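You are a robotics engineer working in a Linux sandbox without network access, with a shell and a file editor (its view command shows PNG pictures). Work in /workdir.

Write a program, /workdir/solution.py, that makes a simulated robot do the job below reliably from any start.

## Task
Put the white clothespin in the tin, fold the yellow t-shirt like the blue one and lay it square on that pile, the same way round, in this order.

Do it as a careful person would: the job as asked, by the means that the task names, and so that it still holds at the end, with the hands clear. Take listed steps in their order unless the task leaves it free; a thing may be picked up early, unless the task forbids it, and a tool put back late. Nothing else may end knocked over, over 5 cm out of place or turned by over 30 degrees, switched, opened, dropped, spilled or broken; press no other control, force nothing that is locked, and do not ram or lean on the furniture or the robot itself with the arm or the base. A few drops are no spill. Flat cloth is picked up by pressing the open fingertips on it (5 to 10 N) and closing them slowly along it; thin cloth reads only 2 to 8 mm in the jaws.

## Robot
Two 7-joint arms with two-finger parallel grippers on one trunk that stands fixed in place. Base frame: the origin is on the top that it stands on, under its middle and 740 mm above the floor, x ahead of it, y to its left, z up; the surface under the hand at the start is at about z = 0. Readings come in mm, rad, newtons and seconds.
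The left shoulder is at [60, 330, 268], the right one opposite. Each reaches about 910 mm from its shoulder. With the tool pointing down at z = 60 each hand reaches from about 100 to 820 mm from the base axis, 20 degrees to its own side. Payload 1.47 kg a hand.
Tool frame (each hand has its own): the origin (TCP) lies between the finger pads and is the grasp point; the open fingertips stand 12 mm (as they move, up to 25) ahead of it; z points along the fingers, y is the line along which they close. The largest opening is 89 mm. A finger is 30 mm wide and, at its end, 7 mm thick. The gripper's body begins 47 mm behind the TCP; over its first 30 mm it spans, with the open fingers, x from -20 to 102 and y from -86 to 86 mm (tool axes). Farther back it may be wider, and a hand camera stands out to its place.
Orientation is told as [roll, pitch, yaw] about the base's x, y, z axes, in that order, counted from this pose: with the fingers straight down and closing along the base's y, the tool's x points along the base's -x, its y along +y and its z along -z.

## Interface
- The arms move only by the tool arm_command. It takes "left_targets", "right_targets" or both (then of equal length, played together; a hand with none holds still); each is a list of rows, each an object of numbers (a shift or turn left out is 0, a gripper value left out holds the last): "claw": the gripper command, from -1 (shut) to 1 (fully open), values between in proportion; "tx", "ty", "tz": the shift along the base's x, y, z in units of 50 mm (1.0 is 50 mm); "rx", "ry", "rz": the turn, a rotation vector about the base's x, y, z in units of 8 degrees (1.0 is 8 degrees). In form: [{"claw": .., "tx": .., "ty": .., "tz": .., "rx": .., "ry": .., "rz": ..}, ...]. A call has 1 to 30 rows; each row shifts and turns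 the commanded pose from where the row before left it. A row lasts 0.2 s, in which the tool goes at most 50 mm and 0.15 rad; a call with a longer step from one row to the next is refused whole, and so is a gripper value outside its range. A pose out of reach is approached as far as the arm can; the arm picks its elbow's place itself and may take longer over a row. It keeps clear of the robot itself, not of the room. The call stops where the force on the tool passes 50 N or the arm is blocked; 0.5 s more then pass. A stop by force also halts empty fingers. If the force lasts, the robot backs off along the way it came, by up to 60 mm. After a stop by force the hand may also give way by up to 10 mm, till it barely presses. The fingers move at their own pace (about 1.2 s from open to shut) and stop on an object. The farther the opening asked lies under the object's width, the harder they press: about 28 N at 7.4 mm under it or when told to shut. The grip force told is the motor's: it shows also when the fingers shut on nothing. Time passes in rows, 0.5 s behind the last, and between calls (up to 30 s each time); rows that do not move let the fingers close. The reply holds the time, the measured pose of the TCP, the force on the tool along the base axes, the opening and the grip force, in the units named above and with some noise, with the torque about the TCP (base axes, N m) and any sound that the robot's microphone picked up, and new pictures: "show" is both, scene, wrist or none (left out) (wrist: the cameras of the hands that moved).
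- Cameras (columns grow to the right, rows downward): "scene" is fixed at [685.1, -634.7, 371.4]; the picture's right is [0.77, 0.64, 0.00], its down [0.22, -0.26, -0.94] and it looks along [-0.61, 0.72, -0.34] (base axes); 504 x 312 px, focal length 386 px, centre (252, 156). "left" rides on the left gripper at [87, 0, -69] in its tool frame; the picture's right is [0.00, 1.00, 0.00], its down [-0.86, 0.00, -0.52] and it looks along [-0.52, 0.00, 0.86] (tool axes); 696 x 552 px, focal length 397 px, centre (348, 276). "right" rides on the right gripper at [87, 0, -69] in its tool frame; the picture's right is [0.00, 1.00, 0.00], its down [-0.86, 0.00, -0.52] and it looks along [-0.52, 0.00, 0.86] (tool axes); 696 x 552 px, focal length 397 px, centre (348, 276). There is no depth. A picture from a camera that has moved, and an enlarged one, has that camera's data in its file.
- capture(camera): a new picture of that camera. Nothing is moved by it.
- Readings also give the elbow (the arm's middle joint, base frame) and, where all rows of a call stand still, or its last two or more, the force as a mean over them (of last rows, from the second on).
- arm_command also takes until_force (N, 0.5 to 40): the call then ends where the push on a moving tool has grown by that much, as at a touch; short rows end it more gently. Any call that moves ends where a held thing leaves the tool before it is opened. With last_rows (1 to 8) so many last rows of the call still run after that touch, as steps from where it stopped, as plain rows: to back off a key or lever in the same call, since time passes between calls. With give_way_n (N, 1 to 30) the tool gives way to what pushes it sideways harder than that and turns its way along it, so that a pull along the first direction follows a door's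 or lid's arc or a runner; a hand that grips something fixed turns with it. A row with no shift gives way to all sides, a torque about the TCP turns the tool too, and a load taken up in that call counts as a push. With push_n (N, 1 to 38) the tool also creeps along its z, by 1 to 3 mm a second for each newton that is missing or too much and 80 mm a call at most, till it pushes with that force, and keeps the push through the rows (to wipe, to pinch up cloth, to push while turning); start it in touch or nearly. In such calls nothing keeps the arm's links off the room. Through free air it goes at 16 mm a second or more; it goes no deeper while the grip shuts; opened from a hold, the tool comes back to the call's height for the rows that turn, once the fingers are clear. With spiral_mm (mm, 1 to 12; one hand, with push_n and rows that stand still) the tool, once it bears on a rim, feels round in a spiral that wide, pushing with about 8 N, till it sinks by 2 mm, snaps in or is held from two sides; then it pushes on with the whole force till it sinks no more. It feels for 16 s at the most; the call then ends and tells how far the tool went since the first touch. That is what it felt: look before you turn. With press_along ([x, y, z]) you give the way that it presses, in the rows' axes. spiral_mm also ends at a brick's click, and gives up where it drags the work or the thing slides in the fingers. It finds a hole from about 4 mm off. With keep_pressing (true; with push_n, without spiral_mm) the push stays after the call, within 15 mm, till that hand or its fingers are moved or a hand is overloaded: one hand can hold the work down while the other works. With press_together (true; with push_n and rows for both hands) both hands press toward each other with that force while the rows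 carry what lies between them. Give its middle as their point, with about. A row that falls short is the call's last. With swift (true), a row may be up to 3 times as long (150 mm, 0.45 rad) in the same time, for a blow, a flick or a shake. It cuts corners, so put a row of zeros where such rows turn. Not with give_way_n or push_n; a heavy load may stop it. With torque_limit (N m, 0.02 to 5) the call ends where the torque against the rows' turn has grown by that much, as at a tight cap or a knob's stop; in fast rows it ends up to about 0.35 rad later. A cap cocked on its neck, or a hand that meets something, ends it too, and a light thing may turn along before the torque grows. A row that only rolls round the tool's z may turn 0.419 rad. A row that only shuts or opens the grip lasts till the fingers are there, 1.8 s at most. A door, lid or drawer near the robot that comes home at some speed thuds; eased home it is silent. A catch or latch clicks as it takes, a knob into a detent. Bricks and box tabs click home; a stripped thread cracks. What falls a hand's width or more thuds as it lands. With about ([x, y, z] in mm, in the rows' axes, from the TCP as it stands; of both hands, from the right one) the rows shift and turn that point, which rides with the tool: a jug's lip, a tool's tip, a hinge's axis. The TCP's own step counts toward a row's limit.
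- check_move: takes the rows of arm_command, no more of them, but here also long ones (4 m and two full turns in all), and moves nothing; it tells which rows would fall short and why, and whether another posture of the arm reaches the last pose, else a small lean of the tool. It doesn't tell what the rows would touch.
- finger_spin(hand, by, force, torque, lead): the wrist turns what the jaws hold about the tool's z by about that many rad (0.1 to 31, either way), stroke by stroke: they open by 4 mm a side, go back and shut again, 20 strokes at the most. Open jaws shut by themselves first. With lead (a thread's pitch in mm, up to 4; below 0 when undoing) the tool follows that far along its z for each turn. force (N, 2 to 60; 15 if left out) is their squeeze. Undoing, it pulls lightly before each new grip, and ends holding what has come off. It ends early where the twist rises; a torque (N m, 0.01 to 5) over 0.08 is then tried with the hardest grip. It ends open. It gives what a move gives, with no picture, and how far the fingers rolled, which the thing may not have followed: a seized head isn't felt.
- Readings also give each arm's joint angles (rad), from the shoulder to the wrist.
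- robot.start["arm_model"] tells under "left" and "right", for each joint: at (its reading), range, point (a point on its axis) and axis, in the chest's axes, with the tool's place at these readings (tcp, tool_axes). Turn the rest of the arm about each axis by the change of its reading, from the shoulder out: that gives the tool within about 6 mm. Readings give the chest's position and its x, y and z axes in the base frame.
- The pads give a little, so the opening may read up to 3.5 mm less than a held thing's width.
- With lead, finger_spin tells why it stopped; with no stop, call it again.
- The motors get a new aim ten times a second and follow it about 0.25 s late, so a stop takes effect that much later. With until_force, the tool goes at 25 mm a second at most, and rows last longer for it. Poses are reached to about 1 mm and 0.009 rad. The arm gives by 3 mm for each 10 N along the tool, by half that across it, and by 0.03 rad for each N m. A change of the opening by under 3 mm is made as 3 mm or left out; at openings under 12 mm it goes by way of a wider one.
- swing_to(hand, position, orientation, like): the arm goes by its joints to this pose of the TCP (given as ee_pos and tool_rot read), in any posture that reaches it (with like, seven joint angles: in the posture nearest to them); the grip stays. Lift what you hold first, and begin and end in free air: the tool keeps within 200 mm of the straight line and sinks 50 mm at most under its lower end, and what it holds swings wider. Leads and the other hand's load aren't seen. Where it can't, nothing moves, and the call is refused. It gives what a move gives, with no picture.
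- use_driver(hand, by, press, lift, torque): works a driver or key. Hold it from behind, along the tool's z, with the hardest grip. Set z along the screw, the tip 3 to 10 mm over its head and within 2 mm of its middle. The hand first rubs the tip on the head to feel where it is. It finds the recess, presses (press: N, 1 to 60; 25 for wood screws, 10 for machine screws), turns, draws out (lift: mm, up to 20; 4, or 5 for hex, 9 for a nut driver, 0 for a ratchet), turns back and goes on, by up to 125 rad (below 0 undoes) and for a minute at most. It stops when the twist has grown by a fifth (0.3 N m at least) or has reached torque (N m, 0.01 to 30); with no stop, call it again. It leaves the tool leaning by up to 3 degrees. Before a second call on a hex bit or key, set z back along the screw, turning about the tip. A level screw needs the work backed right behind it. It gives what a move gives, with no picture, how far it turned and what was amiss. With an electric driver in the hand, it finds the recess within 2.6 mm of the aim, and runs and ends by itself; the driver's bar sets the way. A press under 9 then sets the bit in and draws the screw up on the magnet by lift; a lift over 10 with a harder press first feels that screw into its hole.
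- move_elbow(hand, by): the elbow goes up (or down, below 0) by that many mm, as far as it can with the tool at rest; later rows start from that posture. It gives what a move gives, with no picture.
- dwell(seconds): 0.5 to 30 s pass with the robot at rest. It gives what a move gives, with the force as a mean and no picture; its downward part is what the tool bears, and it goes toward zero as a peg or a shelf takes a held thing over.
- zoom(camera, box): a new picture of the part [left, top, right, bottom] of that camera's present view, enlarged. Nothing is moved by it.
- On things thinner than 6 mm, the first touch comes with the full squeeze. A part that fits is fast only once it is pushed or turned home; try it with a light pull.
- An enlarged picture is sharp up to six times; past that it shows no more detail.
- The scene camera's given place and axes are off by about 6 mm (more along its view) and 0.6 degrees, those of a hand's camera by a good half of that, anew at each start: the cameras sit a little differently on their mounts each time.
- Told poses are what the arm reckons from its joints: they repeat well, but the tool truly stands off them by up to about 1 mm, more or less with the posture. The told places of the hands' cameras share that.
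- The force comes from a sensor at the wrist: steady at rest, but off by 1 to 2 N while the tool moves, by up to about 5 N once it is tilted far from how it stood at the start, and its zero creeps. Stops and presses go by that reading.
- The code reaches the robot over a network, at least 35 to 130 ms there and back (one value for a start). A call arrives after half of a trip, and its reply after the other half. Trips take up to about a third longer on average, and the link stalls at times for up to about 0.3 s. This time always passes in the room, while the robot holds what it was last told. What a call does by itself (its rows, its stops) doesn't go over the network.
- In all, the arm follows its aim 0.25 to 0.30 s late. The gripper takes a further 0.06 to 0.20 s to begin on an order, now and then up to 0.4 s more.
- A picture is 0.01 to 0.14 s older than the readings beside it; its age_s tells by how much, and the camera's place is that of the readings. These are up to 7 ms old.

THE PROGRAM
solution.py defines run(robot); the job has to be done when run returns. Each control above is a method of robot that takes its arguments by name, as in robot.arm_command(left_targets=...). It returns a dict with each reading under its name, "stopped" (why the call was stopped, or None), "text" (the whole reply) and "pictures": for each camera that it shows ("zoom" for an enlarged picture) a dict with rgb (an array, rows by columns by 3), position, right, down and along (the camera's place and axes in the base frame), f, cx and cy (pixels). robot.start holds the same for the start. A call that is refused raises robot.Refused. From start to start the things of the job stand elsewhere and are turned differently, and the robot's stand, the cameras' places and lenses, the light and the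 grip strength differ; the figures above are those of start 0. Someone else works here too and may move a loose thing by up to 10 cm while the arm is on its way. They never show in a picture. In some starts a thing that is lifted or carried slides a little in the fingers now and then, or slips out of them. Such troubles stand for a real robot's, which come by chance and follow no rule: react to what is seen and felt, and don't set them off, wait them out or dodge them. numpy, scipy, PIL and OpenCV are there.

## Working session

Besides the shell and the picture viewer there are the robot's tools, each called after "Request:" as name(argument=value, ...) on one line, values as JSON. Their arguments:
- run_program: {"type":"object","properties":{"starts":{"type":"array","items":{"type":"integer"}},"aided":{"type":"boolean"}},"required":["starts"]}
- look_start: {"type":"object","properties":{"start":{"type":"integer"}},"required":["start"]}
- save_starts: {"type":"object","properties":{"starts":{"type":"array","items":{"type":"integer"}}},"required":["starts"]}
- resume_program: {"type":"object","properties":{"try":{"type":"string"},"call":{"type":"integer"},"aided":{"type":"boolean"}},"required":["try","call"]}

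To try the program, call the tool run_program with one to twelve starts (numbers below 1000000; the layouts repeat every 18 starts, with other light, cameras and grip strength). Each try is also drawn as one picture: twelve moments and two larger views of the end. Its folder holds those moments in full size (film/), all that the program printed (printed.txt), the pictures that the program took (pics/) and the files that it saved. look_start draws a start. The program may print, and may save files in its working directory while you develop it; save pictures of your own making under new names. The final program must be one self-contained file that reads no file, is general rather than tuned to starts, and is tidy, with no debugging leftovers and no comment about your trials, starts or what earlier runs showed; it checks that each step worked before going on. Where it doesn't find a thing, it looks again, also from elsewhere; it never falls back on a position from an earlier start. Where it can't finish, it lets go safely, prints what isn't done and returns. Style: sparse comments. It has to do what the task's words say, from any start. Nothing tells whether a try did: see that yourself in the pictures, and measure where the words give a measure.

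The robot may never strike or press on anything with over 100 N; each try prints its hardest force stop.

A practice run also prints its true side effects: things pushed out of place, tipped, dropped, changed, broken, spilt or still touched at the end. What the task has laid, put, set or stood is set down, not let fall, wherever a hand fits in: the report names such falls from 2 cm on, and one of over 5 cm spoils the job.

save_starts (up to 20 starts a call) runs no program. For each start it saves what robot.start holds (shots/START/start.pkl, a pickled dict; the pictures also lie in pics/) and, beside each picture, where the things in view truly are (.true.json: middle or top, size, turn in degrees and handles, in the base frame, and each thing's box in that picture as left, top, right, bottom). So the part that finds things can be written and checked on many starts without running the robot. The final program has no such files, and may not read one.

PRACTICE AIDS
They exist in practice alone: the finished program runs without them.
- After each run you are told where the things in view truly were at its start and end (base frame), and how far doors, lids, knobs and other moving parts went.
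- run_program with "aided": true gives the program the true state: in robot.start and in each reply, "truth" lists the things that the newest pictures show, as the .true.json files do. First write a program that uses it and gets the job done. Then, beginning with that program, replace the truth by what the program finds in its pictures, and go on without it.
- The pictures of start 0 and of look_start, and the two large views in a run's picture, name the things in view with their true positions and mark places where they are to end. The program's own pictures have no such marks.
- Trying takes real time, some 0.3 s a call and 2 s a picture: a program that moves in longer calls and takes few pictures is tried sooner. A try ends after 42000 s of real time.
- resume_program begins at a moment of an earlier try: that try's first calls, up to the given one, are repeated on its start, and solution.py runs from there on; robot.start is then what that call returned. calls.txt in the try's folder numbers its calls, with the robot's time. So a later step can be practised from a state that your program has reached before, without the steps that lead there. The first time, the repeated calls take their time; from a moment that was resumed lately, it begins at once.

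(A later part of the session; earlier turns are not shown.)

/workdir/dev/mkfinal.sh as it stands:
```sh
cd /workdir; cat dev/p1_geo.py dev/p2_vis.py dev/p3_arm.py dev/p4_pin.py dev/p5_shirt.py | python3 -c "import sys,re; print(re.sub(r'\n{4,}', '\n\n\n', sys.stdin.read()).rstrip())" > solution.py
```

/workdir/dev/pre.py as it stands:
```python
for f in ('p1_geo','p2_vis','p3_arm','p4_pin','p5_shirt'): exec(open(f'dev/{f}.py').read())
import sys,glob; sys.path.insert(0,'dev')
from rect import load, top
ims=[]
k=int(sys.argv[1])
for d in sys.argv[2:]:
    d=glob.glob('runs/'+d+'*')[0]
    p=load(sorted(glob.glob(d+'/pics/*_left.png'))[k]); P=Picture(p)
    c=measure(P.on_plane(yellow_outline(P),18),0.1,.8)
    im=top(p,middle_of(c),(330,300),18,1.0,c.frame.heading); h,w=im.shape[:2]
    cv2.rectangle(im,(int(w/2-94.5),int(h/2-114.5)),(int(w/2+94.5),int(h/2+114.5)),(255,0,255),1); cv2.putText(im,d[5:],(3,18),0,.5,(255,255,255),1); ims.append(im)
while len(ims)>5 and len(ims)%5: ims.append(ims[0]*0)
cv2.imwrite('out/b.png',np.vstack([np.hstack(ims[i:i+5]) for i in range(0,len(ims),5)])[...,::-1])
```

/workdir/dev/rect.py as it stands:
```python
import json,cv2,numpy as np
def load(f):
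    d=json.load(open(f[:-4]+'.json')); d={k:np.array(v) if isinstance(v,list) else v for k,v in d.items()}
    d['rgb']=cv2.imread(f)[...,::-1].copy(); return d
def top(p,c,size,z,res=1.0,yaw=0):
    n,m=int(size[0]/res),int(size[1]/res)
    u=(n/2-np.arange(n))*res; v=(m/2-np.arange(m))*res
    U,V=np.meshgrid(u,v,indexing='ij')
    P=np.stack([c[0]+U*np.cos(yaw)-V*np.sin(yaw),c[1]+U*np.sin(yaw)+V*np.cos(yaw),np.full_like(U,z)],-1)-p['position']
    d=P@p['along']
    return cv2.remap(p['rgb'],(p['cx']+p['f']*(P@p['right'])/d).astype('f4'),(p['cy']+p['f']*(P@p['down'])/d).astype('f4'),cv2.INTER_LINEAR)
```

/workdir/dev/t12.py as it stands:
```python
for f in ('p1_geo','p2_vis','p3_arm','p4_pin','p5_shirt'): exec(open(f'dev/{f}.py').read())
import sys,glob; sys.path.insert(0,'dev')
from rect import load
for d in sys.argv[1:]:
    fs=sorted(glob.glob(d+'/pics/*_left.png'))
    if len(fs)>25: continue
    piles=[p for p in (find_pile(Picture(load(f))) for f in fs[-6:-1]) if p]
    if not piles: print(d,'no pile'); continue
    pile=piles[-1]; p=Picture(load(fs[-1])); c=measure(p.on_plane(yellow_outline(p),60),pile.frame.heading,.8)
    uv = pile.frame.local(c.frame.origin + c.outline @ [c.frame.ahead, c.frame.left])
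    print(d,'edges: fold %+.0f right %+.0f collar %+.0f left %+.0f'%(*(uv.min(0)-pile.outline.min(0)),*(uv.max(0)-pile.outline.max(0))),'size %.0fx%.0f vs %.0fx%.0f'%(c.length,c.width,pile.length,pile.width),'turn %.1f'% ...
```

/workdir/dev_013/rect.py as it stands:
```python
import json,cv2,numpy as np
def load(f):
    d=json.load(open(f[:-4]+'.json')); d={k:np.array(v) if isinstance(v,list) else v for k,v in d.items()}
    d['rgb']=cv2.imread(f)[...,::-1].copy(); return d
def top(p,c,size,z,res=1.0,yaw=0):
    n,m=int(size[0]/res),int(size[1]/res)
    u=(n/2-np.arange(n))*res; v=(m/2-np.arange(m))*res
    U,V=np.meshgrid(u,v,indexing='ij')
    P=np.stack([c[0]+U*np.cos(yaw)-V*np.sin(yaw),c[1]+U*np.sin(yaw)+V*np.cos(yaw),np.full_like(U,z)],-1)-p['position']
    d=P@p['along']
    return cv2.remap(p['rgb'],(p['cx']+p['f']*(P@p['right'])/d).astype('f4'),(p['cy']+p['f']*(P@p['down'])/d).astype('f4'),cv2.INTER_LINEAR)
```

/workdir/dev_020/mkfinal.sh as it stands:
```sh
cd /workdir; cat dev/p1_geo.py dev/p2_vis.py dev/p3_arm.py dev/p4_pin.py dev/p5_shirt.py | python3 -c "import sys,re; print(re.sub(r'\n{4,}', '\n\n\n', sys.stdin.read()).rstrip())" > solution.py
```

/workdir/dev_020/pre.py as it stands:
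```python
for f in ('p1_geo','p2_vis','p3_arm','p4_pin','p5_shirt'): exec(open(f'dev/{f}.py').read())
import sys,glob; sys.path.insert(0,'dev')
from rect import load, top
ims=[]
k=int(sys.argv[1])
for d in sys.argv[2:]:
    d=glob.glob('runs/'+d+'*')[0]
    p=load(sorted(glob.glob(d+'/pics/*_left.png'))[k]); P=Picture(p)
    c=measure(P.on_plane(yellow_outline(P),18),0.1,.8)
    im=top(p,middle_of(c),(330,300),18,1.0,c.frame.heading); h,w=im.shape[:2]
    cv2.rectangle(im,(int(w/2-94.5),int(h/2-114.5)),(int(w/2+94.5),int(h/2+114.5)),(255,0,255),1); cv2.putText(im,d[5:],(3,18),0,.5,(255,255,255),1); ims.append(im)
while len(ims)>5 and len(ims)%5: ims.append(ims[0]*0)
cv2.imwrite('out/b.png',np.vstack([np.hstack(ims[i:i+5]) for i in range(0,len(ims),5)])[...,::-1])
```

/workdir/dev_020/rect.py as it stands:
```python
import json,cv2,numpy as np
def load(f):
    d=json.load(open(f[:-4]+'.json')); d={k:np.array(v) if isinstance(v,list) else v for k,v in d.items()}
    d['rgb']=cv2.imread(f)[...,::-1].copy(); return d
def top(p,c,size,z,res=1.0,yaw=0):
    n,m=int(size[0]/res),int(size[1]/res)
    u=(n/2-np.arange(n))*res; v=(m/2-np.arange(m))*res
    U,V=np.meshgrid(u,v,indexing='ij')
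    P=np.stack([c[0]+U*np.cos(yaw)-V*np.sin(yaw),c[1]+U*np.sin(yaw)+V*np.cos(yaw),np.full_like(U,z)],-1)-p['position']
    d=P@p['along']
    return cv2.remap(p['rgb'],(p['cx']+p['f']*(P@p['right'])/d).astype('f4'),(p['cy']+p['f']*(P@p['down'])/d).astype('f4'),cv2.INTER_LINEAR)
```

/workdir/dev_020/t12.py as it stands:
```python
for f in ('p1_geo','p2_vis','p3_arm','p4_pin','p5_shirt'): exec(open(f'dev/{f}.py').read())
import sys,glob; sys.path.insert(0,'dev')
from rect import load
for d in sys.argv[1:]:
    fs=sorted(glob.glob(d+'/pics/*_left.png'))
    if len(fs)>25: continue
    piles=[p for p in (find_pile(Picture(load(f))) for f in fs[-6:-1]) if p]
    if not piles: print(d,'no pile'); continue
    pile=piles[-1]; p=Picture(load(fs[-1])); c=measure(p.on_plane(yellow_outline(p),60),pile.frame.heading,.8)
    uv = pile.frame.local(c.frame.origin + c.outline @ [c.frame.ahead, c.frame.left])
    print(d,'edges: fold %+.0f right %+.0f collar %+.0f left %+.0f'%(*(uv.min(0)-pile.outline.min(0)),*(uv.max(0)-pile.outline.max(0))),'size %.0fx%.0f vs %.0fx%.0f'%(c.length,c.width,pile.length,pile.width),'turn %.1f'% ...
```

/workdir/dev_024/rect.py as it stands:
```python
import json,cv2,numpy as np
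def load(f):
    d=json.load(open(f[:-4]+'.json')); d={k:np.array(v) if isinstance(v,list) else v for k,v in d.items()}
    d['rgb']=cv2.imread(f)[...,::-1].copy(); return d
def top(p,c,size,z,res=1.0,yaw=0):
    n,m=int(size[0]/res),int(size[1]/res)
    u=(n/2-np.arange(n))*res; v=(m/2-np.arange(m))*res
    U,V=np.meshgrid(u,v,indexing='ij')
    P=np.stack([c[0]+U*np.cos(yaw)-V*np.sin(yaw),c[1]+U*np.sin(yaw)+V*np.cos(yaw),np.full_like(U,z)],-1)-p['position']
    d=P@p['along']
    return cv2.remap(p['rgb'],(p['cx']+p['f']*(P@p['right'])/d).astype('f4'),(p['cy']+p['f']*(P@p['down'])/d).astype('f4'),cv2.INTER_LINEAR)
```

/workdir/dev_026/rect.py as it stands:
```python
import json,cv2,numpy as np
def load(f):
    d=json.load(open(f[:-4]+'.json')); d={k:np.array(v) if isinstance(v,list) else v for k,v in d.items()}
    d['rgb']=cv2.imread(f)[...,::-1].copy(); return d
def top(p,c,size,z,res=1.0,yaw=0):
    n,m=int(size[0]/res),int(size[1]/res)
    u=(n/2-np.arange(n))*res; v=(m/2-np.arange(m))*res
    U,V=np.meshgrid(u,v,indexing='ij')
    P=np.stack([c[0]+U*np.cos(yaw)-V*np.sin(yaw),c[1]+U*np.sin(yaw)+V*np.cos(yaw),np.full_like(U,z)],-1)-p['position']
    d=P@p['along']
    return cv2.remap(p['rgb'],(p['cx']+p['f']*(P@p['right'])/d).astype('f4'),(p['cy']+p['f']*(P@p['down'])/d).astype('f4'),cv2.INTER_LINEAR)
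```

Request:
run_program(starts=[308,309,311,316,321,323,334,352,339,341,324,331], aided=false)

```text
start 308: the program ran to its end; ended at 216 s after 110 calls; force stops 0; side effects: none; picture: runs/037_start308/film.png
truly, at the start (base frame, mm): white clothespin middle [119.0, 121.0, 8.0], turned -5.0 degrees; tin top [117.0, 619.0, 4.0], turned -117.0 degrees; yellow t-shirt middle [416.0, 261.0, 2.0], its own corners (two of the hem, then the upper outer ends) [[166.0, 398.0, 2.0], [207.0, 67.0, 2.0], [561.0, 24.0, 3.0], [500.0, 525.0, 3.0]], the middle of its top edge [618.0, 285.0, 2.0], 100% lying open; folded blue t-shirt middle [455.0, 662.0, 31.0], turned -82.0 degrees; folded green t-shirt middle [455.0, 671.0, 10.0], turned -84.0 degrees; drinking disc middle [375.0, -143.0, 11.0], turned -90.0 degrees; red tin middle [117.0, 619.0, 18.0], turned -117.0 degrees; spout cup middle [235.0, -78.0, 14.0], turned -90.0 degrees; pump cover middle [220.0, -152.0, 15.0], turned -90.0 degrees
truly, at the end (base frame, mm): white clothespin middle [107.0, 622.0, 12.0], turned -118.0 degrees; tin top [117.0, 619.0, 4.0], turned -117.0 degrees; yellow t-shirt middle [444.0, 659.0, 53.0], its own corners (two of the hem, then the upper outer ends) [[527.0, 710.0, 45.0], [537.0, 667.0, 48.0], [489.0, 725.0, 52.0], [490.0, 646.0, 55.0]], the middle of its top edge [558.0, 676.0, 43.0], 27% lying open; fountain bowl middle [310.0, -350.0, 30.0], turned -90.0 degrees; fountain leaflet middle [604.0, -400.0, 133.0], turned -90.0 degrees; filter holder middle [375.0, -560.0, 11.0], turned -65.0 degrees; foam sleeve middle [225.0, -563.0, 13.0], turned -90.0 degrees; pump motor middle [225.0, -215.0, 11.0], turned -90.0 degrees; drinking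 disc middle [375.0, -143.0, 11.0], turned -90.0 degrees; folded blue t-shirt middle [455.0, 662.0, 31.0], turned -82.0 degrees; pump cover middle [220.0, -152.0, 15.0], turned -90.0 degrees; charcoal cartridge middle [225.0, -642.0, 8.0], turned -90.0 degrees; folded green t-shirt middle [455.0, 671.0, 10.0], turned -84.0 degrees; pink clothespin middle [144.0, 616.0, 12.0], turned -114.0 degrees

start 309: the program ran to its end; ended at 210 s after 111 calls; force stops 0; side effects: none; picture: runs/037_start309/film.png
truly, at the start (base frame, mm): white clothespin middle [106.0, 104.0, 8.0], turned 3.0 degrees; tin top [134.0, 611.0, 4.0], turned -105.0 degrees; yellow t-shirt middle [416.0, 261.0, 2.0], its own corners (two of the hem, then the upper outer ends) [[166.0, 398.0, 2.0], [207.0, 67.0, 2.0], [561.0, 24.0, 3.0], [500.0, 525.0, 3.0]], the middle of its top edge [618.0, 285.0, 2.0], 100% lying open; drinking disc middle [375.0, -143.0, 11.0], turned -90.0 degrees; spout cup middle [235.0, -78.0, 14.0], turned -90.0 degrees; folded blue t-shirt middle [448.0, 676.0, 31.0], turned -89.0 degrees; pump cover middle [220.0, -152.0, 15.0], turned -90.0 degrees; folded green t-shirt middle [447.0, 679.0, 10.0], turned -91.0 degrees; pump motor middle [225.0, -215.0, 11.0], turned -90.0 degrees; red tin middle [134.0, 611.0, 18.0], turned -105.0 degrees
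truly, at the end (base frame, mm): white clothespin middle [126.0, 609.0, 12.0], turned -105.0 degrees; tin top [134.0, 611.0, 4.0], turned -105.0 degrees; yellow t-shirt middle [436.0, 677.0, 54.0], its own corners (two of the hem, then the upper outer ends) [[534.0, 710.0, 52.0], [538.0, 668.0, 52.0], [494.0, 732.0, 51.0], [474.0, 651.0, 55.0]], the middle of its top edge [546.0, 678.0, 50.0], 25% lying open; fountain bowl middle [310.0, -350.0, 30.0], turned -90.0 degrees; filter holder middle [375.0, -560.0, 11.0], turned -65.0 degrees; foam sleeve middle [225.0, -563.0, 13.0], turned -90.0 degrees; pump motor middle [225.0, -215.0, 11.0], turned -90.0 degrees; drinking disc middle [375.0, -143.0, 11.0], turned -90.0 degrees; folded blue t-shirt middle [448.0, 676.0, 31.0], turned -89.0 degrees; pump cover middle [220.0, -152.0, 15.0], turned -90.0 degrees; charcoal cartridge middle [225.0, -642.0, 8.0], turned -90.0 degrees; pink clothespin middle [162.0, 614.0, 12.0], turned -102.0 degrees; folded green t-shirt middle [447.0, 679.0, 10.0], turned -91.0 degrees; red tin middle [134.0, 611.0, 18.0], turned -105.0 degrees

start 311: the program ran to its end; ended at 209 s after 111 calls; force stops 0; side effects: none; picture: runs/037_start311/film.png
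truly, at the start (base frame, mm): white clothespin middle [45.0, 98.0, 8.0], turned -93.0 degrees; tin top [118.0, 599.0, 4.0], turned -90.0 degrees; yellow t-shirt middle [416.0, 261.0, 2.0], its own corners (two of the hem, then the upper outer ends) [[166.0, 398.0, 2.0], [207.0, 67.0, 2.0], [561.0, 24.0, 3.0], [500.0, 525.0, 3.0]], the middle of its top edge [618.0, 285.0, 2.0], 100% lying open; drinking disc middle [375.0, -143.0, 11.0], turned -90.0 degrees; spout cup middle [235.0, -78.0, 14.0], turned -90.0 degrees; folded blue t-shirt middle [488.0, 653.0, 31.0], turned -99.0 degrees; pump cover middle [220.0, -152.0, 15.0], turned -90.0 degrees; folded green t-shirt middle [486.0, 652.0, 10.0], turned -102.0 degrees
truly, at the end (base frame, mm): white clothespin middle [110.0, 602.0, 12.0], turned 90.0 degrees; tin top [118.0, 599.0, 4.0], turned -90.0 degrees; yellow t-shirt middle [479.0, 658.0, 53.0], its own corners (two of the hem, then the upper outer ends) [[578.0, 671.0, 54.0], [568.0, 627.0, 52.0], [533.0, 653.0, 58.0], [529.0, 665.0, 59.0]], the middle of its top edge [586.0, 642.0, 44.0], 27% lying open; fountain bowl middle [310.0, -350.0, 30.0], turned -90.0 degrees; filter holder middle [375.0, -560.0, 11.0], turned -65.0 degrees; foam sleeve middle [225.0, -563.0, 13.0], turned -90.0 degrees; pump motor middle [225.0, -215.0, 11.0], turned -90.0 degrees; drinking disc middle [375.0, -143.0, 11.0], turned -90.0 degrees; pump cover middle [220.0, -152.0, 15.0], turned -90.0 degrees; charcoal cartridge middle [225.0, -642.0, 8.0], turned -90.0 degrees; pink clothespin middle [144.0, 608.0, 12.0], turned -87.0 degrees; red tin middle [118.0, 599.0, 18.0], turned -90.0 degrees

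start 316: the program ran to its end; ended at 195 s after 107 calls; force stops 0; side effects: none; picture: runs/037_start316/film.png
truly, at the start (base frame, mm): white clothespin middle [348.0, 58.0, 8.0], turned -2.0 degrees; tin top [138.0, 601.0, 4.0], turned -125.0 degrees; yellow t-shirt middle [416.0, 261.0, 2.0], its own corners (two of the hem, then the upper outer ends) [[166.0, 398.0, 2.0], [207.0, 67.0, 2.0], [561.0, 24.0, 3.0], [500.0, 525.0, 3.0]], the middle of its top edge [618.0, 285.0, 2.0], 100% lying open; folded blue t-shirt middle [486.0, 644.0, 31.0], turned -74.0 degrees; folded green t-shirt middle [485.0, 652.0, 10.0], turned -77.0 degrees; drinking disc middle [375.0, -143.0, 11.0], turned -90.0 degrees; spout cup middle [235.0, -78.0, 14.0], turned -90.0 degrees; pink clothespin middle [165.0, 594.0, 12.0], turned -122.0 degrees; red tin middle [138.0, 601.0, 18.0], turned -125.0 degrees
truly, at the end (base frame, mm): white clothespin middle [132.0, 606.0, 12.0], turned 55.0 degrees; tin top [138.0, 601.0, 4.0], turned -125.0 degrees; yellow t-shirt middle [472.0, 644.0, 54.0], its own corners (two of the hem, then the upper outer ends) [[557.0, 699.0, 46.0], [567.0, 666.0, 52.0], [516.0, 656.0, 59.0], [506.0, 662.0, 61.0]], the middle of its top edge [579.0, 679.0, 44.0], 26% lying open; fountain bowl middle [310.0, -350.0, 30.0], turned -90.0 degrees; fountain leaflet middle [604.0, -400.0, 133.0], turned -90.0 degrees; filter holder middle [375.0, -560.0, 11.0], turned -65.0 degrees; foam sleeve middle [225.0, -563.0, 13.0], turned -90.0 degrees; pump motor middle [225.0, -215.0, 11.0], turned -90.0 degrees; folded blue t-shirt middle [486.0, 645.0, 31.0], turned -74.0 degrees; drinking disc middle [375.0, -143.0, 11.0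], turned -90.0 degrees; pink clothespin middle [165.0, 594.0, 12.0], turned -122.0 degrees; pump cover middle [220.0, -152.0, 15.0], turned -90.0 degrees; charcoal cartridge middle [225.0, -642.0, 8.0], turned -90.0 degrees; folded green t-shirt middle [485.0, 652.0, 10.0], turned -77.0 degrees; red tin middle [138.0, 601.0, 18.0], turned -125.0 degrees

start 321: the program ran to its end; ended at 201 s after 107 calls; force stops 0; side effects: none; picture: runs/037_start321/film.png
truly, at the start (base frame, mm): white clothespin middle [235.0, -2.0, 8.0], turned -25.0 degrees; yellow t-shirt middle [416.0, 261.0, 2.0], its own corners (two of the hem, then the upper outer ends) [[166.0, 398.0, 2.0], [207.0, 67.0, 2.0], [561.0, 24.0, 3.0], [500.0, 525.0, 3.0]], the middle of its top edge [618.0, 285.0, 2.0], 100% lying open; folded blue t-shirt middle [463.0, 655.0, 31.0], turned -99.0 degrees; drinking disc middle [375.0, -143.0, 11.0], turned -90.0 degrees; folded green t-shirt middle [461.0, 653.0, 10.0], turned -102.0 degrees; red tin middle [174.0, 594.0, 18.0], turned -95.0 degrees; spout cup middle [235.0, -78.0, 14.0], turned -90.0 degrees; pump motor middle [225.0, -215.0, 11.0], turned -90.0 degrees; fountain leaflet middle [604.0, -400.0, 133.0], turned -90.0 degrees
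truly, at the end (base frame, mm): white clothespin middle [165.0, 598.0, 12.0], turned 86.0 degrees; tin top [174.0, 594.0, 4.0], turned -95.0 degrees; yellow t-shirt middle [456.0, 656.0, 53.0], its own corners (two of the hem, then the upper outer ends) [[554.0, 682.0, 55.0], [548.0, 623.0, 48.0], [510.0, 634.0, 60.0], [495.0, 638.0, 58.0]], the middle of its top edge [561.0, 637.0, 43.0], 28% lying open; fountain bowl middle [310.0, -350.0, 30.0], turned -90.0 degrees; fountain leaflet middle [604.0, -400.0, 133.0], turned -90.0 degrees; filter holder middle [375.0, -560.0, 11.0], turned -65.0 degrees; foam sleeve middle [225.0, -563.0, 13.0], turned -90.0 degrees; pump motor middle [225.0, -215.0, 11.0], turned -90.0 degrees; pink clothespin middle [201.0, 602.0, 12.0], turned -92.0 degrees; folded blue t-shirt middle [463.0, 655.0, 31.0], turned -99.0 degrees; drinking disc middle [375.0, -143.0, 11.0], turned -90.0 degrees; red tin middle [174.0, 594.0, 18.0], turned -95.0 degrees; pump cover middle [220.0, -152.0, 15.0], turned -90.0 degrees; charcoal cartridge middle [225.0, -642.0, 8.0], turned -90.0 degrees; folded green t-shirt middle [461.0, 653.0, 10.0], turned -102.0 degrees

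start 323: the program ran to its end; ended at 198 s after 108 calls; force stops 0; side effects: none; picture: runs/037_start323/film.png
truly, at the start (base frame, mm): white clothespin middle [160.0, 77.0, 8.0], turned -104.0 degrees; tin top [179.0, 563.0, 4.0], turned -86.0 degrees; yellow t-shirt middle [416.0, 261.0, 2.0], its own corners (two of the hem, then the upper outer ends) [[166.0, 398.0, 2.0], [207.0, 67.0, 2.0], [561.0, 24.0, 3.0], [500.0, 525.0, 3.0]], the middle of its top edge [618.0, 285.0, 2.0], 100% lying open; pink clothespin middle [204.0, 575.0, 12.0], turned -83.0 degrees; red tin middle [179.0, 563.0, 18.0], turned -86.0 degrees; spout cup middle [235.0, -78.0, 14.0], turned -90.0 degrees; drinking disc middle [375.0, -143.0, 11.0], turned -90.0 degrees; folded blue t-shirt middle [494.0, 657.0, 31.0], turned -94.0 degrees; folded green t-shirt middle [492.0, 657.0, 10.0], turned -96.0 degrees; pump cover middle [220.0, -152.0, 15.0], turned -90.0 degrees
truly, at the end (base frame, mm): white clothespin middle [172.0, 564.0, 12.0], turned 93.0 degrees; tin top [179.0, 563.0, 4.0], turned -86.0 degrees; yellow t-shirt middle [484.0, 657.0, 54.0], its own corners (two of the hem, then the upper outer ends) [[586.0, 691.0, 49.0], [578.0, 629.0, 49.0], [524.0, 621.0, 66.0], [522.0, 684.0, 55.0]], the middle of its top edge [595.0, 651.0, 43.0], 27% lying open; fountain bowl middle [310.0, -350.0, 30.0], turned -90.0 degrees; fountain leaflet middle [604.0, -400.0, 133.0], turned -90.0 degrees; filter holder middle [375.0, -560.0, 11.0], turned -65.0 degrees; foam sleeve middle [225.0, -563.0, 13.0], turned -90.0 degrees; pump motor middle [225.0, -215.0, 11.0], turned -90.0 degrees; pink clothespin middle [205.0, 575.0, 12.0], turned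 -82.0 degrees; red tin middle [179.0, 563.0, 18.0], turned -86.0 degrees; drinking disc middle [375.0, -143.0, 11.0], turned -90.0 degrees; pump cover middle [220.0, -152.0, 15.0], turned -90.0 degrees; charcoal cartridge middle [225.0, -642.0, 8.0], turned -90.0 degrees

start 334: the program ran to its end; ended at 210 s after 108 calls; force stops 0; side effects: none; picture: runs/037_start334/film.png
truly, at the start (base frame, mm): white clothespin middle [348.0, 58.0, 8.0], turned -2.0 degrees; tin top [138.0, 601.0, 4.0], turned -125.0 degrees; yellow t-shirt middle [416.0, 261.0, 2.0], its own corners (two of the hem, then the upper outer ends) [[166.0, 398.0, 2.0], [207.0, 67.0, 2.0], [561.0, 24.0, 3.0], [500.0, 525.0, 3.0]], the middle of its top edge [618.0, 285.0, 2.0], 100% lying open; folded blue t-shirt middle [486.0, 644.0, 31.0], turned -74.0 degrees; folded green t-shirt middle [485.0, 652.0, 10.0], turned -77.0 degrees; drinking disc middle [375.0, -143.0, 11.0], turned -90.0 degrees; spout cup middle [235.0, -78.0, 14.0], turned -90.0 degrees; pink clothespin middle [165.0, 594.0, 12.0], turned -122.0 degrees; pump cover middle [220.0, -152.0, 15.0], turned -90.0 degrees; red tin middle [138.0, 601.0, 18.0], turned -125.0 degrees
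truly, at the end (base frame, mm): white clothespin middle [133.0, 608.0, 12.0], turned 55.0 degrees; tin top [138.0, 601.0, 4.0], turned -125.0 degrees; yellow t-shirt middle [475.0, 645.0, 54.0], its own corners (two of the hem, then the upper outer ends) [[563.0, 700.0, 51.0], [581.0, 651.0, 46.0], [502.0, 715.0, 51.0], [511.0, 644.0, 55.0]], the middle of its top edge [582.0, 668.0, 44.0], 26% lying open; fountain bowl middle [310.0, -350.0, 30.0], turned -90.0 degrees; fountain leaflet middle [604.0, -400.0, 133.0], turned -90.0 degrees; filter holder middle [375.0, -560.0, 11.0], turned -65.0 degrees; foam sleeve middle [225.0, -563.0, 13.0], turned -90.0 degrees; pump motor middle [225.0, -215.0, 11.0], turned -90.0 degrees; drinking disc middle [375.0, -143.0, 11.0], turned -90.0 degrees; folded blue t-shirt middle [486.0, 644.0, 31.0], turned -74.0 degrees; pink clothespin middle [165.0, 594.0, 12.0], turned -122.0 degrees; pump cover middle [220.0, -152.0, 15.0], turned -90.0 degrees; charcoal cartridge middle [225.0, -642.0, 8.0], turned -90.0 degrees; folded green t-shirt middle [485.0, 652.0, 10.0], turned -77.0 degrees; red tin middle [138.0, 601.0, 18.0], turned -125.0 degrees

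start 352: the program ran to its end; ended at 216 s after 115 calls; force stops 0; side effects: none; picture: runs/037_start352/film.png
truly, at the start (base frame, mm): white clothespin middle [348.0, 58.0, 8.0], turned -2.0 degrees; yellow t-shirt middle [416.0, 261.0, 2.0], its own corners (two of the hem, then the upper outer ends) [[166.0, 398.0, 2.0], [207.0, 67.0, 2.0], [561.0, 24.0, 3.0], [500.0, 525.0, 3.0]], the middle of its top edge [618.0, 285.0, 2.0], 100% lying open; spout cup middle [235.0, -78.0, 14.0], turned -90.0 degrees; drinking disc middle [375.0, -143.0, 11.0], turned -90.0 degrees; folded blue t-shirt middle [486.0, 644.0, 31.0], turned -74.0 degrees; folded green t-shirt middle [485.0, 652.0, 10.0], turned -77.0 degrees; pump cover middle [220.0, -152.0, 15.0], turned -90.0 degrees; red tin middle [138.0, 601.0, 18.0], turned -125.0 degrees; pump motor middle [225.0, -215.0, 11.0], turned -90.0 degrees
truly, at the end (base frame, mm): white clothespin middle [132.0, 606.0, 12.0], turned 55.0 degrees; tin top [138.0, 601.0, 4.0], turned -125.0 degrees; yellow t-shirt middle [475.0, 637.0, 56.0], its own corners (two of the hem, then the upper outer ends) [[536.0, 686.0, 50.0], [569.0, 629.0, 48.0], [515.0, 655.0, 63.0], [512.0, 687.0, 50.0]], the middle of its top edge [577.0, 679.0, 44.0], 26% lying open; fountain bowl middle [310.0, -350.0, 30.0], turned -90.0 degrees; filter holder middle [375.0, -560.0, 11.0], turned -65.0 degrees; foam sleeve middle [225.0, -563.0, 13.0], turned -90.0 degrees; pump motor middle [225.0, -215.0, 11.0], turned -90.0 degrees; folded blue t-shirt middle [486.0, 644.0, 31.0], turned -74.0 degrees; drinking disc middle [375.0, -143.0, 11.0], turned -90.0 degrees; pink clothespin middle [166.0, 594.0, 12.0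], turned -122.0 degrees; pump cover middle [220.0, -152.0, 15.0], turned -90.0 degrees; charcoal cartridge middle [225.0, -642.0, 8.0], turned -90.0 degrees; folded green t-shirt middle [485.0, 652.0, 10.0], turned -77.0 degrees; red tin middle [138.0, 601.0, 18.0], turned -125.0 degrees

start 339: the program ran to its end; ended at 227 s after 120 calls; force stops 0; side effects: none; picture: runs/037_start339/film.png
truly, at the start (base frame, mm): white clothespin middle [235.0, -2.0, 8.0], turned -25.0 degrees; tin top [174.0, 594.0, 4.0], turned -95.0 degrees; yellow t-shirt middle [416.0, 261.0, 2.0], its own corners (two of the hem, then the upper outer ends) [[166.0, 398.0, 2.0], [207.0, 67.0, 2.0], [561.0, 24.0, 3.0], [499.0, 525.0, 3.0]], the middle of its top edge [617.0, 285.0, 2.0], 100% lying open; folded blue t-shirt middle [463.0, 655.0, 31.0], turned -99.0 degrees; folded green t-shirt middle [461.0, 653.0, 10.0], turned -102.0 degrees; drinking disc middle [375.0, -143.0, 11.0], turned -90.0 degrees; red tin middle [174.0, 594.0, 18.0], turned -95.0 degrees; spout cup middle [235.0, -78.0, 14.0], turned -90.0 degrees; pump cover middle [220.0, -152.0, 15.0], turned -90.0 degrees; pump motor middle [225.0, -215.0, 11.0], turned -90.0 degrees
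truly, at the end (base frame, mm): white clothespin middle [165.0, 596.0, 12.0], turned 86.0 degrees; tin top [174.0, 594.0, 4.0], turned -95.0 degrees; yellow t-shirt middle [452.0, 656.0, 55.0], its own corners (two of the hem, then the upper outer ends) [[558.0, 663.0, 54.0], [555.0, 624.0, 50.0], [481.0, 602.0, 63.0], [484.0, 658.0, 58.0]], the middle of its top edge [561.0, 648.0, 53.0], 25% lying open; fountain bowl middle [310.0, -350.0, 30.0], turned -90.0 degrees; fountain leaflet middle [604.0, -400.0, 133.0], turned -90.0 degrees; filter holder middle [375.0, -560.0, 11.0], turned -65.0 degrees; foam sleeve middle [225.0, -563.0, 13.0], turned -90.0 degrees; pump motor middle [225.0, -215.0, 11.0], turned -90.0 degrees; pink clothespin middle [201.0, 602.0, 12.0], turned -92.0 degrees; drinking disc middle [375.0, -143.0, 11.0], turned -90.0 degrees; red tin middle [174.0, 594.0, 18.0], turned -95.0 degrees; pump cover middle [220.0, -152.0, 15.0], turned -90.0 degrees; charcoal cartridge middle [225.0, -642.0, 8.0], turned -90.0 degrees; folded green t-shirt middle [461.0, 653.0, 10.0], turned -102.0 degrees

start 341: the program ran to its end; ended at 224 s after 122 calls; force stops 0; side effects: none; picture: runs/037_start341/film.png
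truly, at the start (base frame, mm): white clothespin middle [160.0, 77.0, 8.0], turned -104.0 degrees; tin top [179.0, 563.0, 4.0], turned -86.0 degrees; yellow t-shirt middle [416.0, 261.0, 2.0], its own corners (two of the hem, then the upper outer ends) [[166.0, 398.0, 2.0], [207.0, 67.0, 2.0], [561.0, 24.0, 3.0], [500.0, 525.0, 3.0]], the middle of its top edge [618.0, 285.0, 2.0], 100% lying open; spout cup middle [235.0, -78.0, 14.0], turned -90.0 degrees; drinking disc middle [375.0, -143.0, 11.0], turned -90.0 degrees; pink clothespin middle [204.0, 575.0, 12.0], turned -83.0 degrees; red tin middle [179.0, 563.0, 18.0], turned -86.0 degrees; folded blue t-shirt middle [494.0, 657.0, 31.0], turned -94.0 degrees; folded green t-shirt middle [492.0, 657.0, 10.0], turned -96.0 degrees; pump cover middle [220.0, -152.0, 15.0], turned -90.0 degrees; pump motor middle [225.0, -215.0, 11.0], turned -90.0 degrees
truly, at the end (base frame, mm): white clothespin middle [172.0, 563.0, 12.0], turned 95.0 degrees; tin top [179.0, 563.0, 4.0], turned -86.0 degrees; yellow t-shirt middle [483.0, 656.0, 54.0], its own corners (two of the hem, then the upper outer ends) [[582.0, 660.0, 51.0], [588.0, 631.0, 46.0], [518.0, 603.0, 62.0], [514.0, 674.0, 51.0]], the middle of its top edge [591.0, 659.0, 50.0], 25% lying open; fountain bowl middle [310.0, -350.0, 30.0], turned -90.0 degrees; fountain leaflet middle [604.0, -400.0, 133.0], turned -90.0 degrees; filter holder middle [375.0, -560.0, 11.0], turned -65.0 degrees; foam sleeve middle [225.0, -563.0, 13.0], turned -90.0 degrees; pump motor middle [225.0, -215.0, 11.0], turned -90.0 degrees; pink clothespin middle [205.0, 575.0, 12.0], turned -82.0 degrees; red tin middle [179.0, 563.0, 18.0], turned -86.0 degrees; drinking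 disc middle [375.0, -143.0, 11.0], turned -90.0 degrees; pump cover middle [220.0, -152.0, 15.0], turned -90.0 degrees; folded blue t-shirt middle [494.0, 657.0, 31.0], turned -94.0 degrees; charcoal cartridge middle [225.0, -642.0, 8.0], turned -90.0 degrees; folded green t-shirt middle [492.0, 657.0, 10.0], turned -96.0 degrees

start 324: the program ran to its end; ended at 215 s after 125 calls; force stops 0; side effects: none; picture: runs/037_start324/film.png
truly, at the start (base frame, mm): white clothespin middle [358.0, -301.0, 8.0], turned 19.0 degrees; tin top [224.0, 244.0, 4.0], turned -75.0 degrees; yellow t-shirt middle [416.0, -39.0, 2.0], its own corners (two of the hem, then the upper outer ends) [[166.0, 98.0, 2.0], [206.0, -233.0, 2.0], [561.0, -276.0, 3.0], [499.0, 225.0, 3.0]], the middle of its top edge [617.0, -15.0, 2.0], 100% lying open; folded blue t-shirt middle [467.0, 365.0, 31.0], turned -95.0 degrees; folded green t-shirt middle [465.0, 364.0, 10.0], turned -98.0 degrees; red tin middle [224.0, 244.0, 18.0], turned -75.0 degrees; spout cup middle [235.0, -378.0, 14.0], turned -90.0 degrees; drinking disc middle [375.0, -443.0, 11.0], turned -90.0 degrees; pump cover middle [220.0, -452.0, 15.0], turned -90.0 degrees
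truly, at the end (base frame, mm): white clothespin middle [215.0, 246.0, 12.0], turned 106.0 degrees; tin top [224.0, 244.0, 4.0], turned -75.0 degrees; yellow t-shirt middle [453.0, 370.0, 55.0], its own corners (two of the hem, then the upper outer ends) [[553.0, 382.0, 51.0], [544.0, 336.0, 49.0], [509.0, 399.0, 51.0], [477.0, 355.0, 56.0]], the middle of its top edge [564.0, 351.0, 43.0], 26% lying open; folded blue t-shirt middle [467.0, 365.0, 31.0], turned -95.0 degrees; drinking disc middle [375.0, -443.0, 11.0], turned -90.0 degrees; spout cup middle [235.0, -378.0, 14.0], turned -90.0 degrees; folded green t-shirt middle [465.0, 364.0, 10.0], turned -98.0 degrees; pump cover middle [220.0, -452.0, 15.0], turned -90.0 degrees; pink clothespin middle [246.0, 260.0, 12.0], turned -72.0 degrees; pump motor middle [225.0, -515.0, 11.0], turned -90.0 degrees; red tin middle [224.0, 244.0, 18.0], turned -75.0 degrees; fountain bowl middle [310.0, -650.0, 30.0], turned -90.0 degrees

start 331: the program ran to its end; ended at 237 s after 136 calls; force stops 0; side effects: none; picture: runs/037_start331/film.png
truly, at the start (base frame, mm): white clothespin middle [323.0, -314.0, 8.0], turned 24.0 degrees; yellow t-shirt middle [366.0, -89.0, 2.0], its own corners (two of the hem, then the upper outer ends) [[116.0, 48.0, 2.0], [156.0, -283.0, 2.0], [511.0, -326.0, 3.0], [449.0, 175.0, 3.0]], the middle of its top edge [567.0, -65.0, 2.0], 100% lying open; folded blue t-shirt middle [407.0, 299.0, 31.0], turned -75.0 degrees; drinking disc middle [325.0, -493.0, 11.0], turned -90.0 degrees; folded green t-shirt middle [405.0, 308.0, 10.0], turned -78.0 degrees; spout cup middle [185.0, -428.0, 14.0], turned -90.0 degrees; pump cover middle [170.0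, -502.0, 15.0], turned -90.0 degrees; pump motor middle [175.0, -565.0, 11.0], turned -90.0 degrees; fountain leaflet middle [553.0, -750.0, 133.0], turned -90.0 degrees
truly, at the end (base frame, mm): white clothespin middle [52.0, 163.0, 12.0], turned 110.0 degrees; tin top [62.0, 167.0, 4.0], turned -71.0 degrees; yellow t-shirt middle [399.0, 299.0, 54.0], its own corners (two of the hem, then the upper outer ends) [[479.0, 364.0, 46.0], [498.0, 296.0, 47.0], [450.0, 297.0, 49.0], [412.0, 377.0, 60.0]], the middle of its top edge [508.0, 325.0, 43.0], 27% lying open; folded blue t-shirt middle [407.0, 299.0, 31.0], turned -75.0 degrees; folded green t-shirt middle [405.0, 308.0, 10.0], turned -78.0 degrees; drinking disc middle [325.0, -493.0, 11.0], turned -90.0 degrees; spout cup middle [185.0, -428.0, 14.0], turned -90.0 degrees; pump cover middle [170.0, -502.0, 15.0], turned -90.0 degrees; pump motor middle [175.0, -565.0, 11.0], turned -90.0 degrees; fountain bowl middle [260.0, -700.0, 30.0], turned -90.0 degrees
```

```bash
cd /workdir && sh dev/mkfinal.sh && cmp solution.py dev/solution_037.py; cat > dev/t22.py <<'E'
import glob,re,sys
for d in sys.argv[1:]:
    L=open(d+'/log.txt').read().split('\n'); out=[]
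    for i,l in enumerate(L):
        if l.startswith('   pinch') and "['push_n']" in L[i-1]:
            m=re.findall(r'([lr]) \[[^\]]*\] f=\[[^\]]*, ([-\d.]+)\] w=([\d.]+)',L[i-1])
            out.append(''.join('%s%s '%(h,w) for h,fz,w in m).strip())
    print(d[5:],' | '.join(out), open(d+'/printed.txt').read().strip())
E
python3 dev/t22.py runs/037*; python3 dev/t12.py runs/037*; python3 dev/t17.py runs/037* | head -12; python3 dev/pre.py -1 $(ls runs | grep ^037) && cp out/b.png out/b037.png
```

```text
037_start308 r3.8 l4.5 | r4.8 l3.5 | l8.0 r7.0 | l8.3 
037_start309 r4.3 l4.0 | r3.6 l4.0 | l8.9 r7.3 | l7.9 
037_start311 r4.3 l4.3 | r4.0 l4.0 | l7.9 r7.9 | l10.1 
037_start316 r4.0 l4.0 | r3.2 l4.9 | l7.9 r7.6 | l7.6 
037_start321 r3.8 l4.5 | r3.2 l3.5 | l7.7 r7.0 | l8.0 
037_start323 r4.8 l4.0 | r4.0 l4.0 | l7.2 r9.1 | l10.4 
037_start324 r4.0 l3.6 | r3.6 l4.0 | r3.1 l3.6 | r4.8 l4.0 | l8.0 r7.1 | l9.7 
037_start331 r4.3 l3.6 | r3.6 l4.1 | r4.1 l4.1 | r4.1 l3.6 | l6.7 r6.7 | l8.4 
037_start334 r4.0 l4.0 | r4.8 l3.6 | l8.0 r7.6 | l12.0 
037_start339 r4.4 l3.6 | r4.4 l4.1 | r4.4 l3.6 | r5.3 l4.1 | l9.2 r8.0 | l10.9 
037_start341 r3.9 l3.9 | r4.5 l4.5 | r4.5 l3.9 | r4.5 l3.9 | l8.4 r7.3 | l10.4 
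037_start352 r4.0 l4.0 | r3.2 l4.4 | l5.6 r7.6 | l6.4 r8.0 | l7.2 
runs/037_start308 edges: fold -7 right -7 collar +8 left +8 size 229x175 vs 215x174 turn 2.7 fill 0.85
runs/037_start309 edges: fold -9 right -10 collar +2 left -1 size 225x172 vs 215x175 turn -5.1 fill 0.85
runs/037_start311 edges: fold -6 right -5 collar +6 left +10 size 229x177 vs 217x176 turn -0.2 fill 0.86
runs/037_start316 edges: fold -9 right +1 collar +5 left +4 size 234x174 vs 220x178 turn -1.4 fill 0.88
runs/037_start321 edges: fold -4 right -22 collar +4 left +14 size 224x192 vs 218x177 turn -1.8 fill 0.84
runs/037_start323 edges: fold -4 right -15 collar +6 left +5 size 226x184 vs 215x174 turn -1.7 fill 0.86
runs/037_start324 edges: fold -13 right -6 collar +2 left -2 size 231x174 vs 217x176 turn -4.3 fill 0.88
runs/037_start331 edges: fold -2 right -6 collar +12 left +8 size 227x178 vs 213x173 turn 0.8 fill 0.86
runs/037_start334 edges: fold -6 right -1 collar +5 left +5 size 226x170 vs 217x176 turn -2.1 fill 0.87
runs/037_start339 edges: fold -2 right -0 collar +5 left +5 size 223x171 vs 215x174 turn 0.8 fill 0.88
runs/037_start341 edges: fold -3 right -1 collar +2 left -1 size 218x164 vs 213x172 turn -0.7 fill 0.88
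runs/037_start352 edges: fold -6 right -7 collar +3 left -1 size 227x176 vs 217x176 turn -1.3 fill 0.87
start341     L17 pile 172 strip 142 148 152 157 160 159  packet 156 164 173  final 157 169 176  max 177 vs 176
start339     L15 pile 174 strip 145 154 155 156 162 160  packet 161 167 172  final 165 173 181  max 184 vs 179
start324     L0  pile 176 strip 148 151 154 155 155 152  packet 158 169 176  final 161 175 183  max 185 vs 181
start316     L10 pile 178 strip 157 160 167 169 172 172  packet 172 177 182  final 170 175 184  max 186 vs 183
start352     L10 pile 176 strip 148 158 165 166 168 169  packet 167 174 178  final 167 176 184  max 186 vs 180
start334     L10 pile 176 strip 158 160 163 162 165 165  packet 165 176 187  final 162 172 185  max 187 vs 181
start309     L3  pile 175 strip 157 159 162 160 164 164  packet 162 173 186  final 159 173 185  max 189 vs 180
start331     L7  pile 173 strip 155 155 157 156 161 158  packet 164 173 182  final 166 178 188  max 190 vs 177
start308     L2  pile 174 strip 154 156 158 156 161 159  packet 164 180 195  final 164 176 189  max 193 vs 178
start311     L5  pile 176 strip 157 160 164 163 167 168  packet 169 175 190  final 168 178 193  max 196 vs 181
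start323     L17 pile 174 strip 157 159 161 162 164 165  packet 166 179 186  final 169 185 195  max 198 vs 178
start321     L15 pile 177 strip 157 160 168 171 174 178  packet 170 183 195  final 175 195 214  max 217 vs 182
```

View /workdir/out/b037.png

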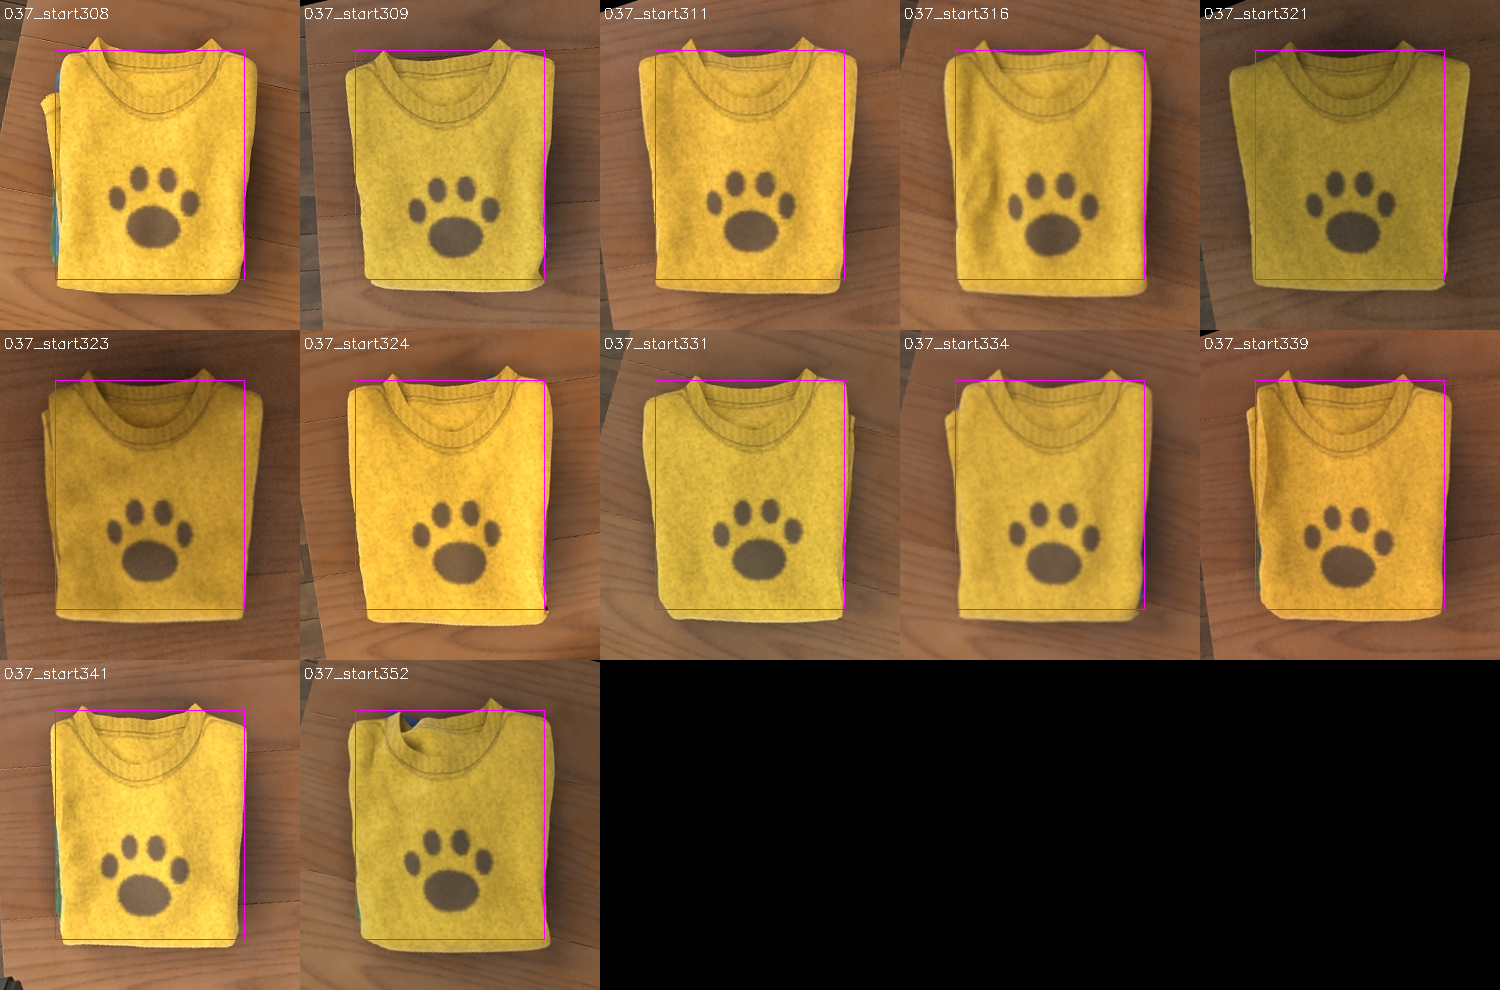

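```bash
cd /workdir && python3 dev/t21.py runs/037* | cut -c1-170
```

```text
037_start308 L2 first -1 y 260 W 332 half 86.4 v1 [73. 77.] edge [69. 76.] v2 [80. 81.] plan [148. 157.] got [154. 156. 158. 158. 157. 160.] turn 0.8
037_start309 L3 first -1 y 258 W 333 half 87.5 v1 [75. 79.] edge [68. 78.] v2 [82. 82.] plan [150. 160.] got [157. 157. 160. 163. 160. 165.] turn 0.4
037_start311 L5 first -1 y 256 W 334 half 87.8 v1 [75. 79.] edge [69. 79.] v2 [82. 82.] plan [151. 161.] got [157. 159. 163. 164. 163. 169.] turn 0.1
037_start316 L10 first -1 y 261 W 338 half 88.2 v1 [75. 79.] edge [70. 78.] v2 [82. 83.] plan [152. 161.] got [157. 159. 163. 168. 169. 171.] turn 1.4
037_start321 L15 first -1 y 262 W 335 half 87.5 v1 [74. 78.] edge [69. 71.] v2 [81. 86.] plan [150. 158.] got [157. 158. 164. 169. 172. 176.] turn 2.3
037_start323 L17 first -1 y 258 W 333 half 87.1 v1 [74. 78.] edge [68. 76.] v2 [82. 83.] plan [149. 159.] got [157. 160. 160. 162. 162. 165.] turn 0.3
037_start324 L0 first 1 y -40 W 335 half 87.8 v1 [75. 79.] edge [68. 76.] v2 [83. 84.] plan [150. 160.] got [148. 150. 152. 154. 155. 152.] turn 0.3
037_start331 L7 first 1 y -89 W 331 half 86.1 v1 [73. 77.] edge [76. 80.] v2 [74. 78.] plan [150. 158.] got [155. 155. 157. 156. 157. 159.] turn -0.1
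037_start334 L10 first -1 y 262 W 335 half 87.0 v1 [74. 78.] edge [69. 77.] v2 [80. 81.] plan [150. 159.] got [158. 159. 160. 163. 161. 166.] turn 0.8
037_start339 L15 first -1 y 257 W 332 half 87.0 v1 [74. 78.] edge [71. 73.] v2 [79. 84.] plan [150. 158.] got [145. 152. 154. 155. 157. 160.] turn 0.2
037_start341 L17 first -1 y 254 W 330 half 85.1 v1 [72. 76.] edge [70. 73.] v2 [76. 81.] plan [147. 154.] got [142. 146. 151. 154. 158. 160.] turn 0.2
037_start352 L10 first -1 y 258 W 335 half 86.9 v1 [74. 78.] edge [68. 77.] v2 [81. 82.] plan [149. 158.] got [148. 156. 163. 166. 166. 169.] turn -2.0
```

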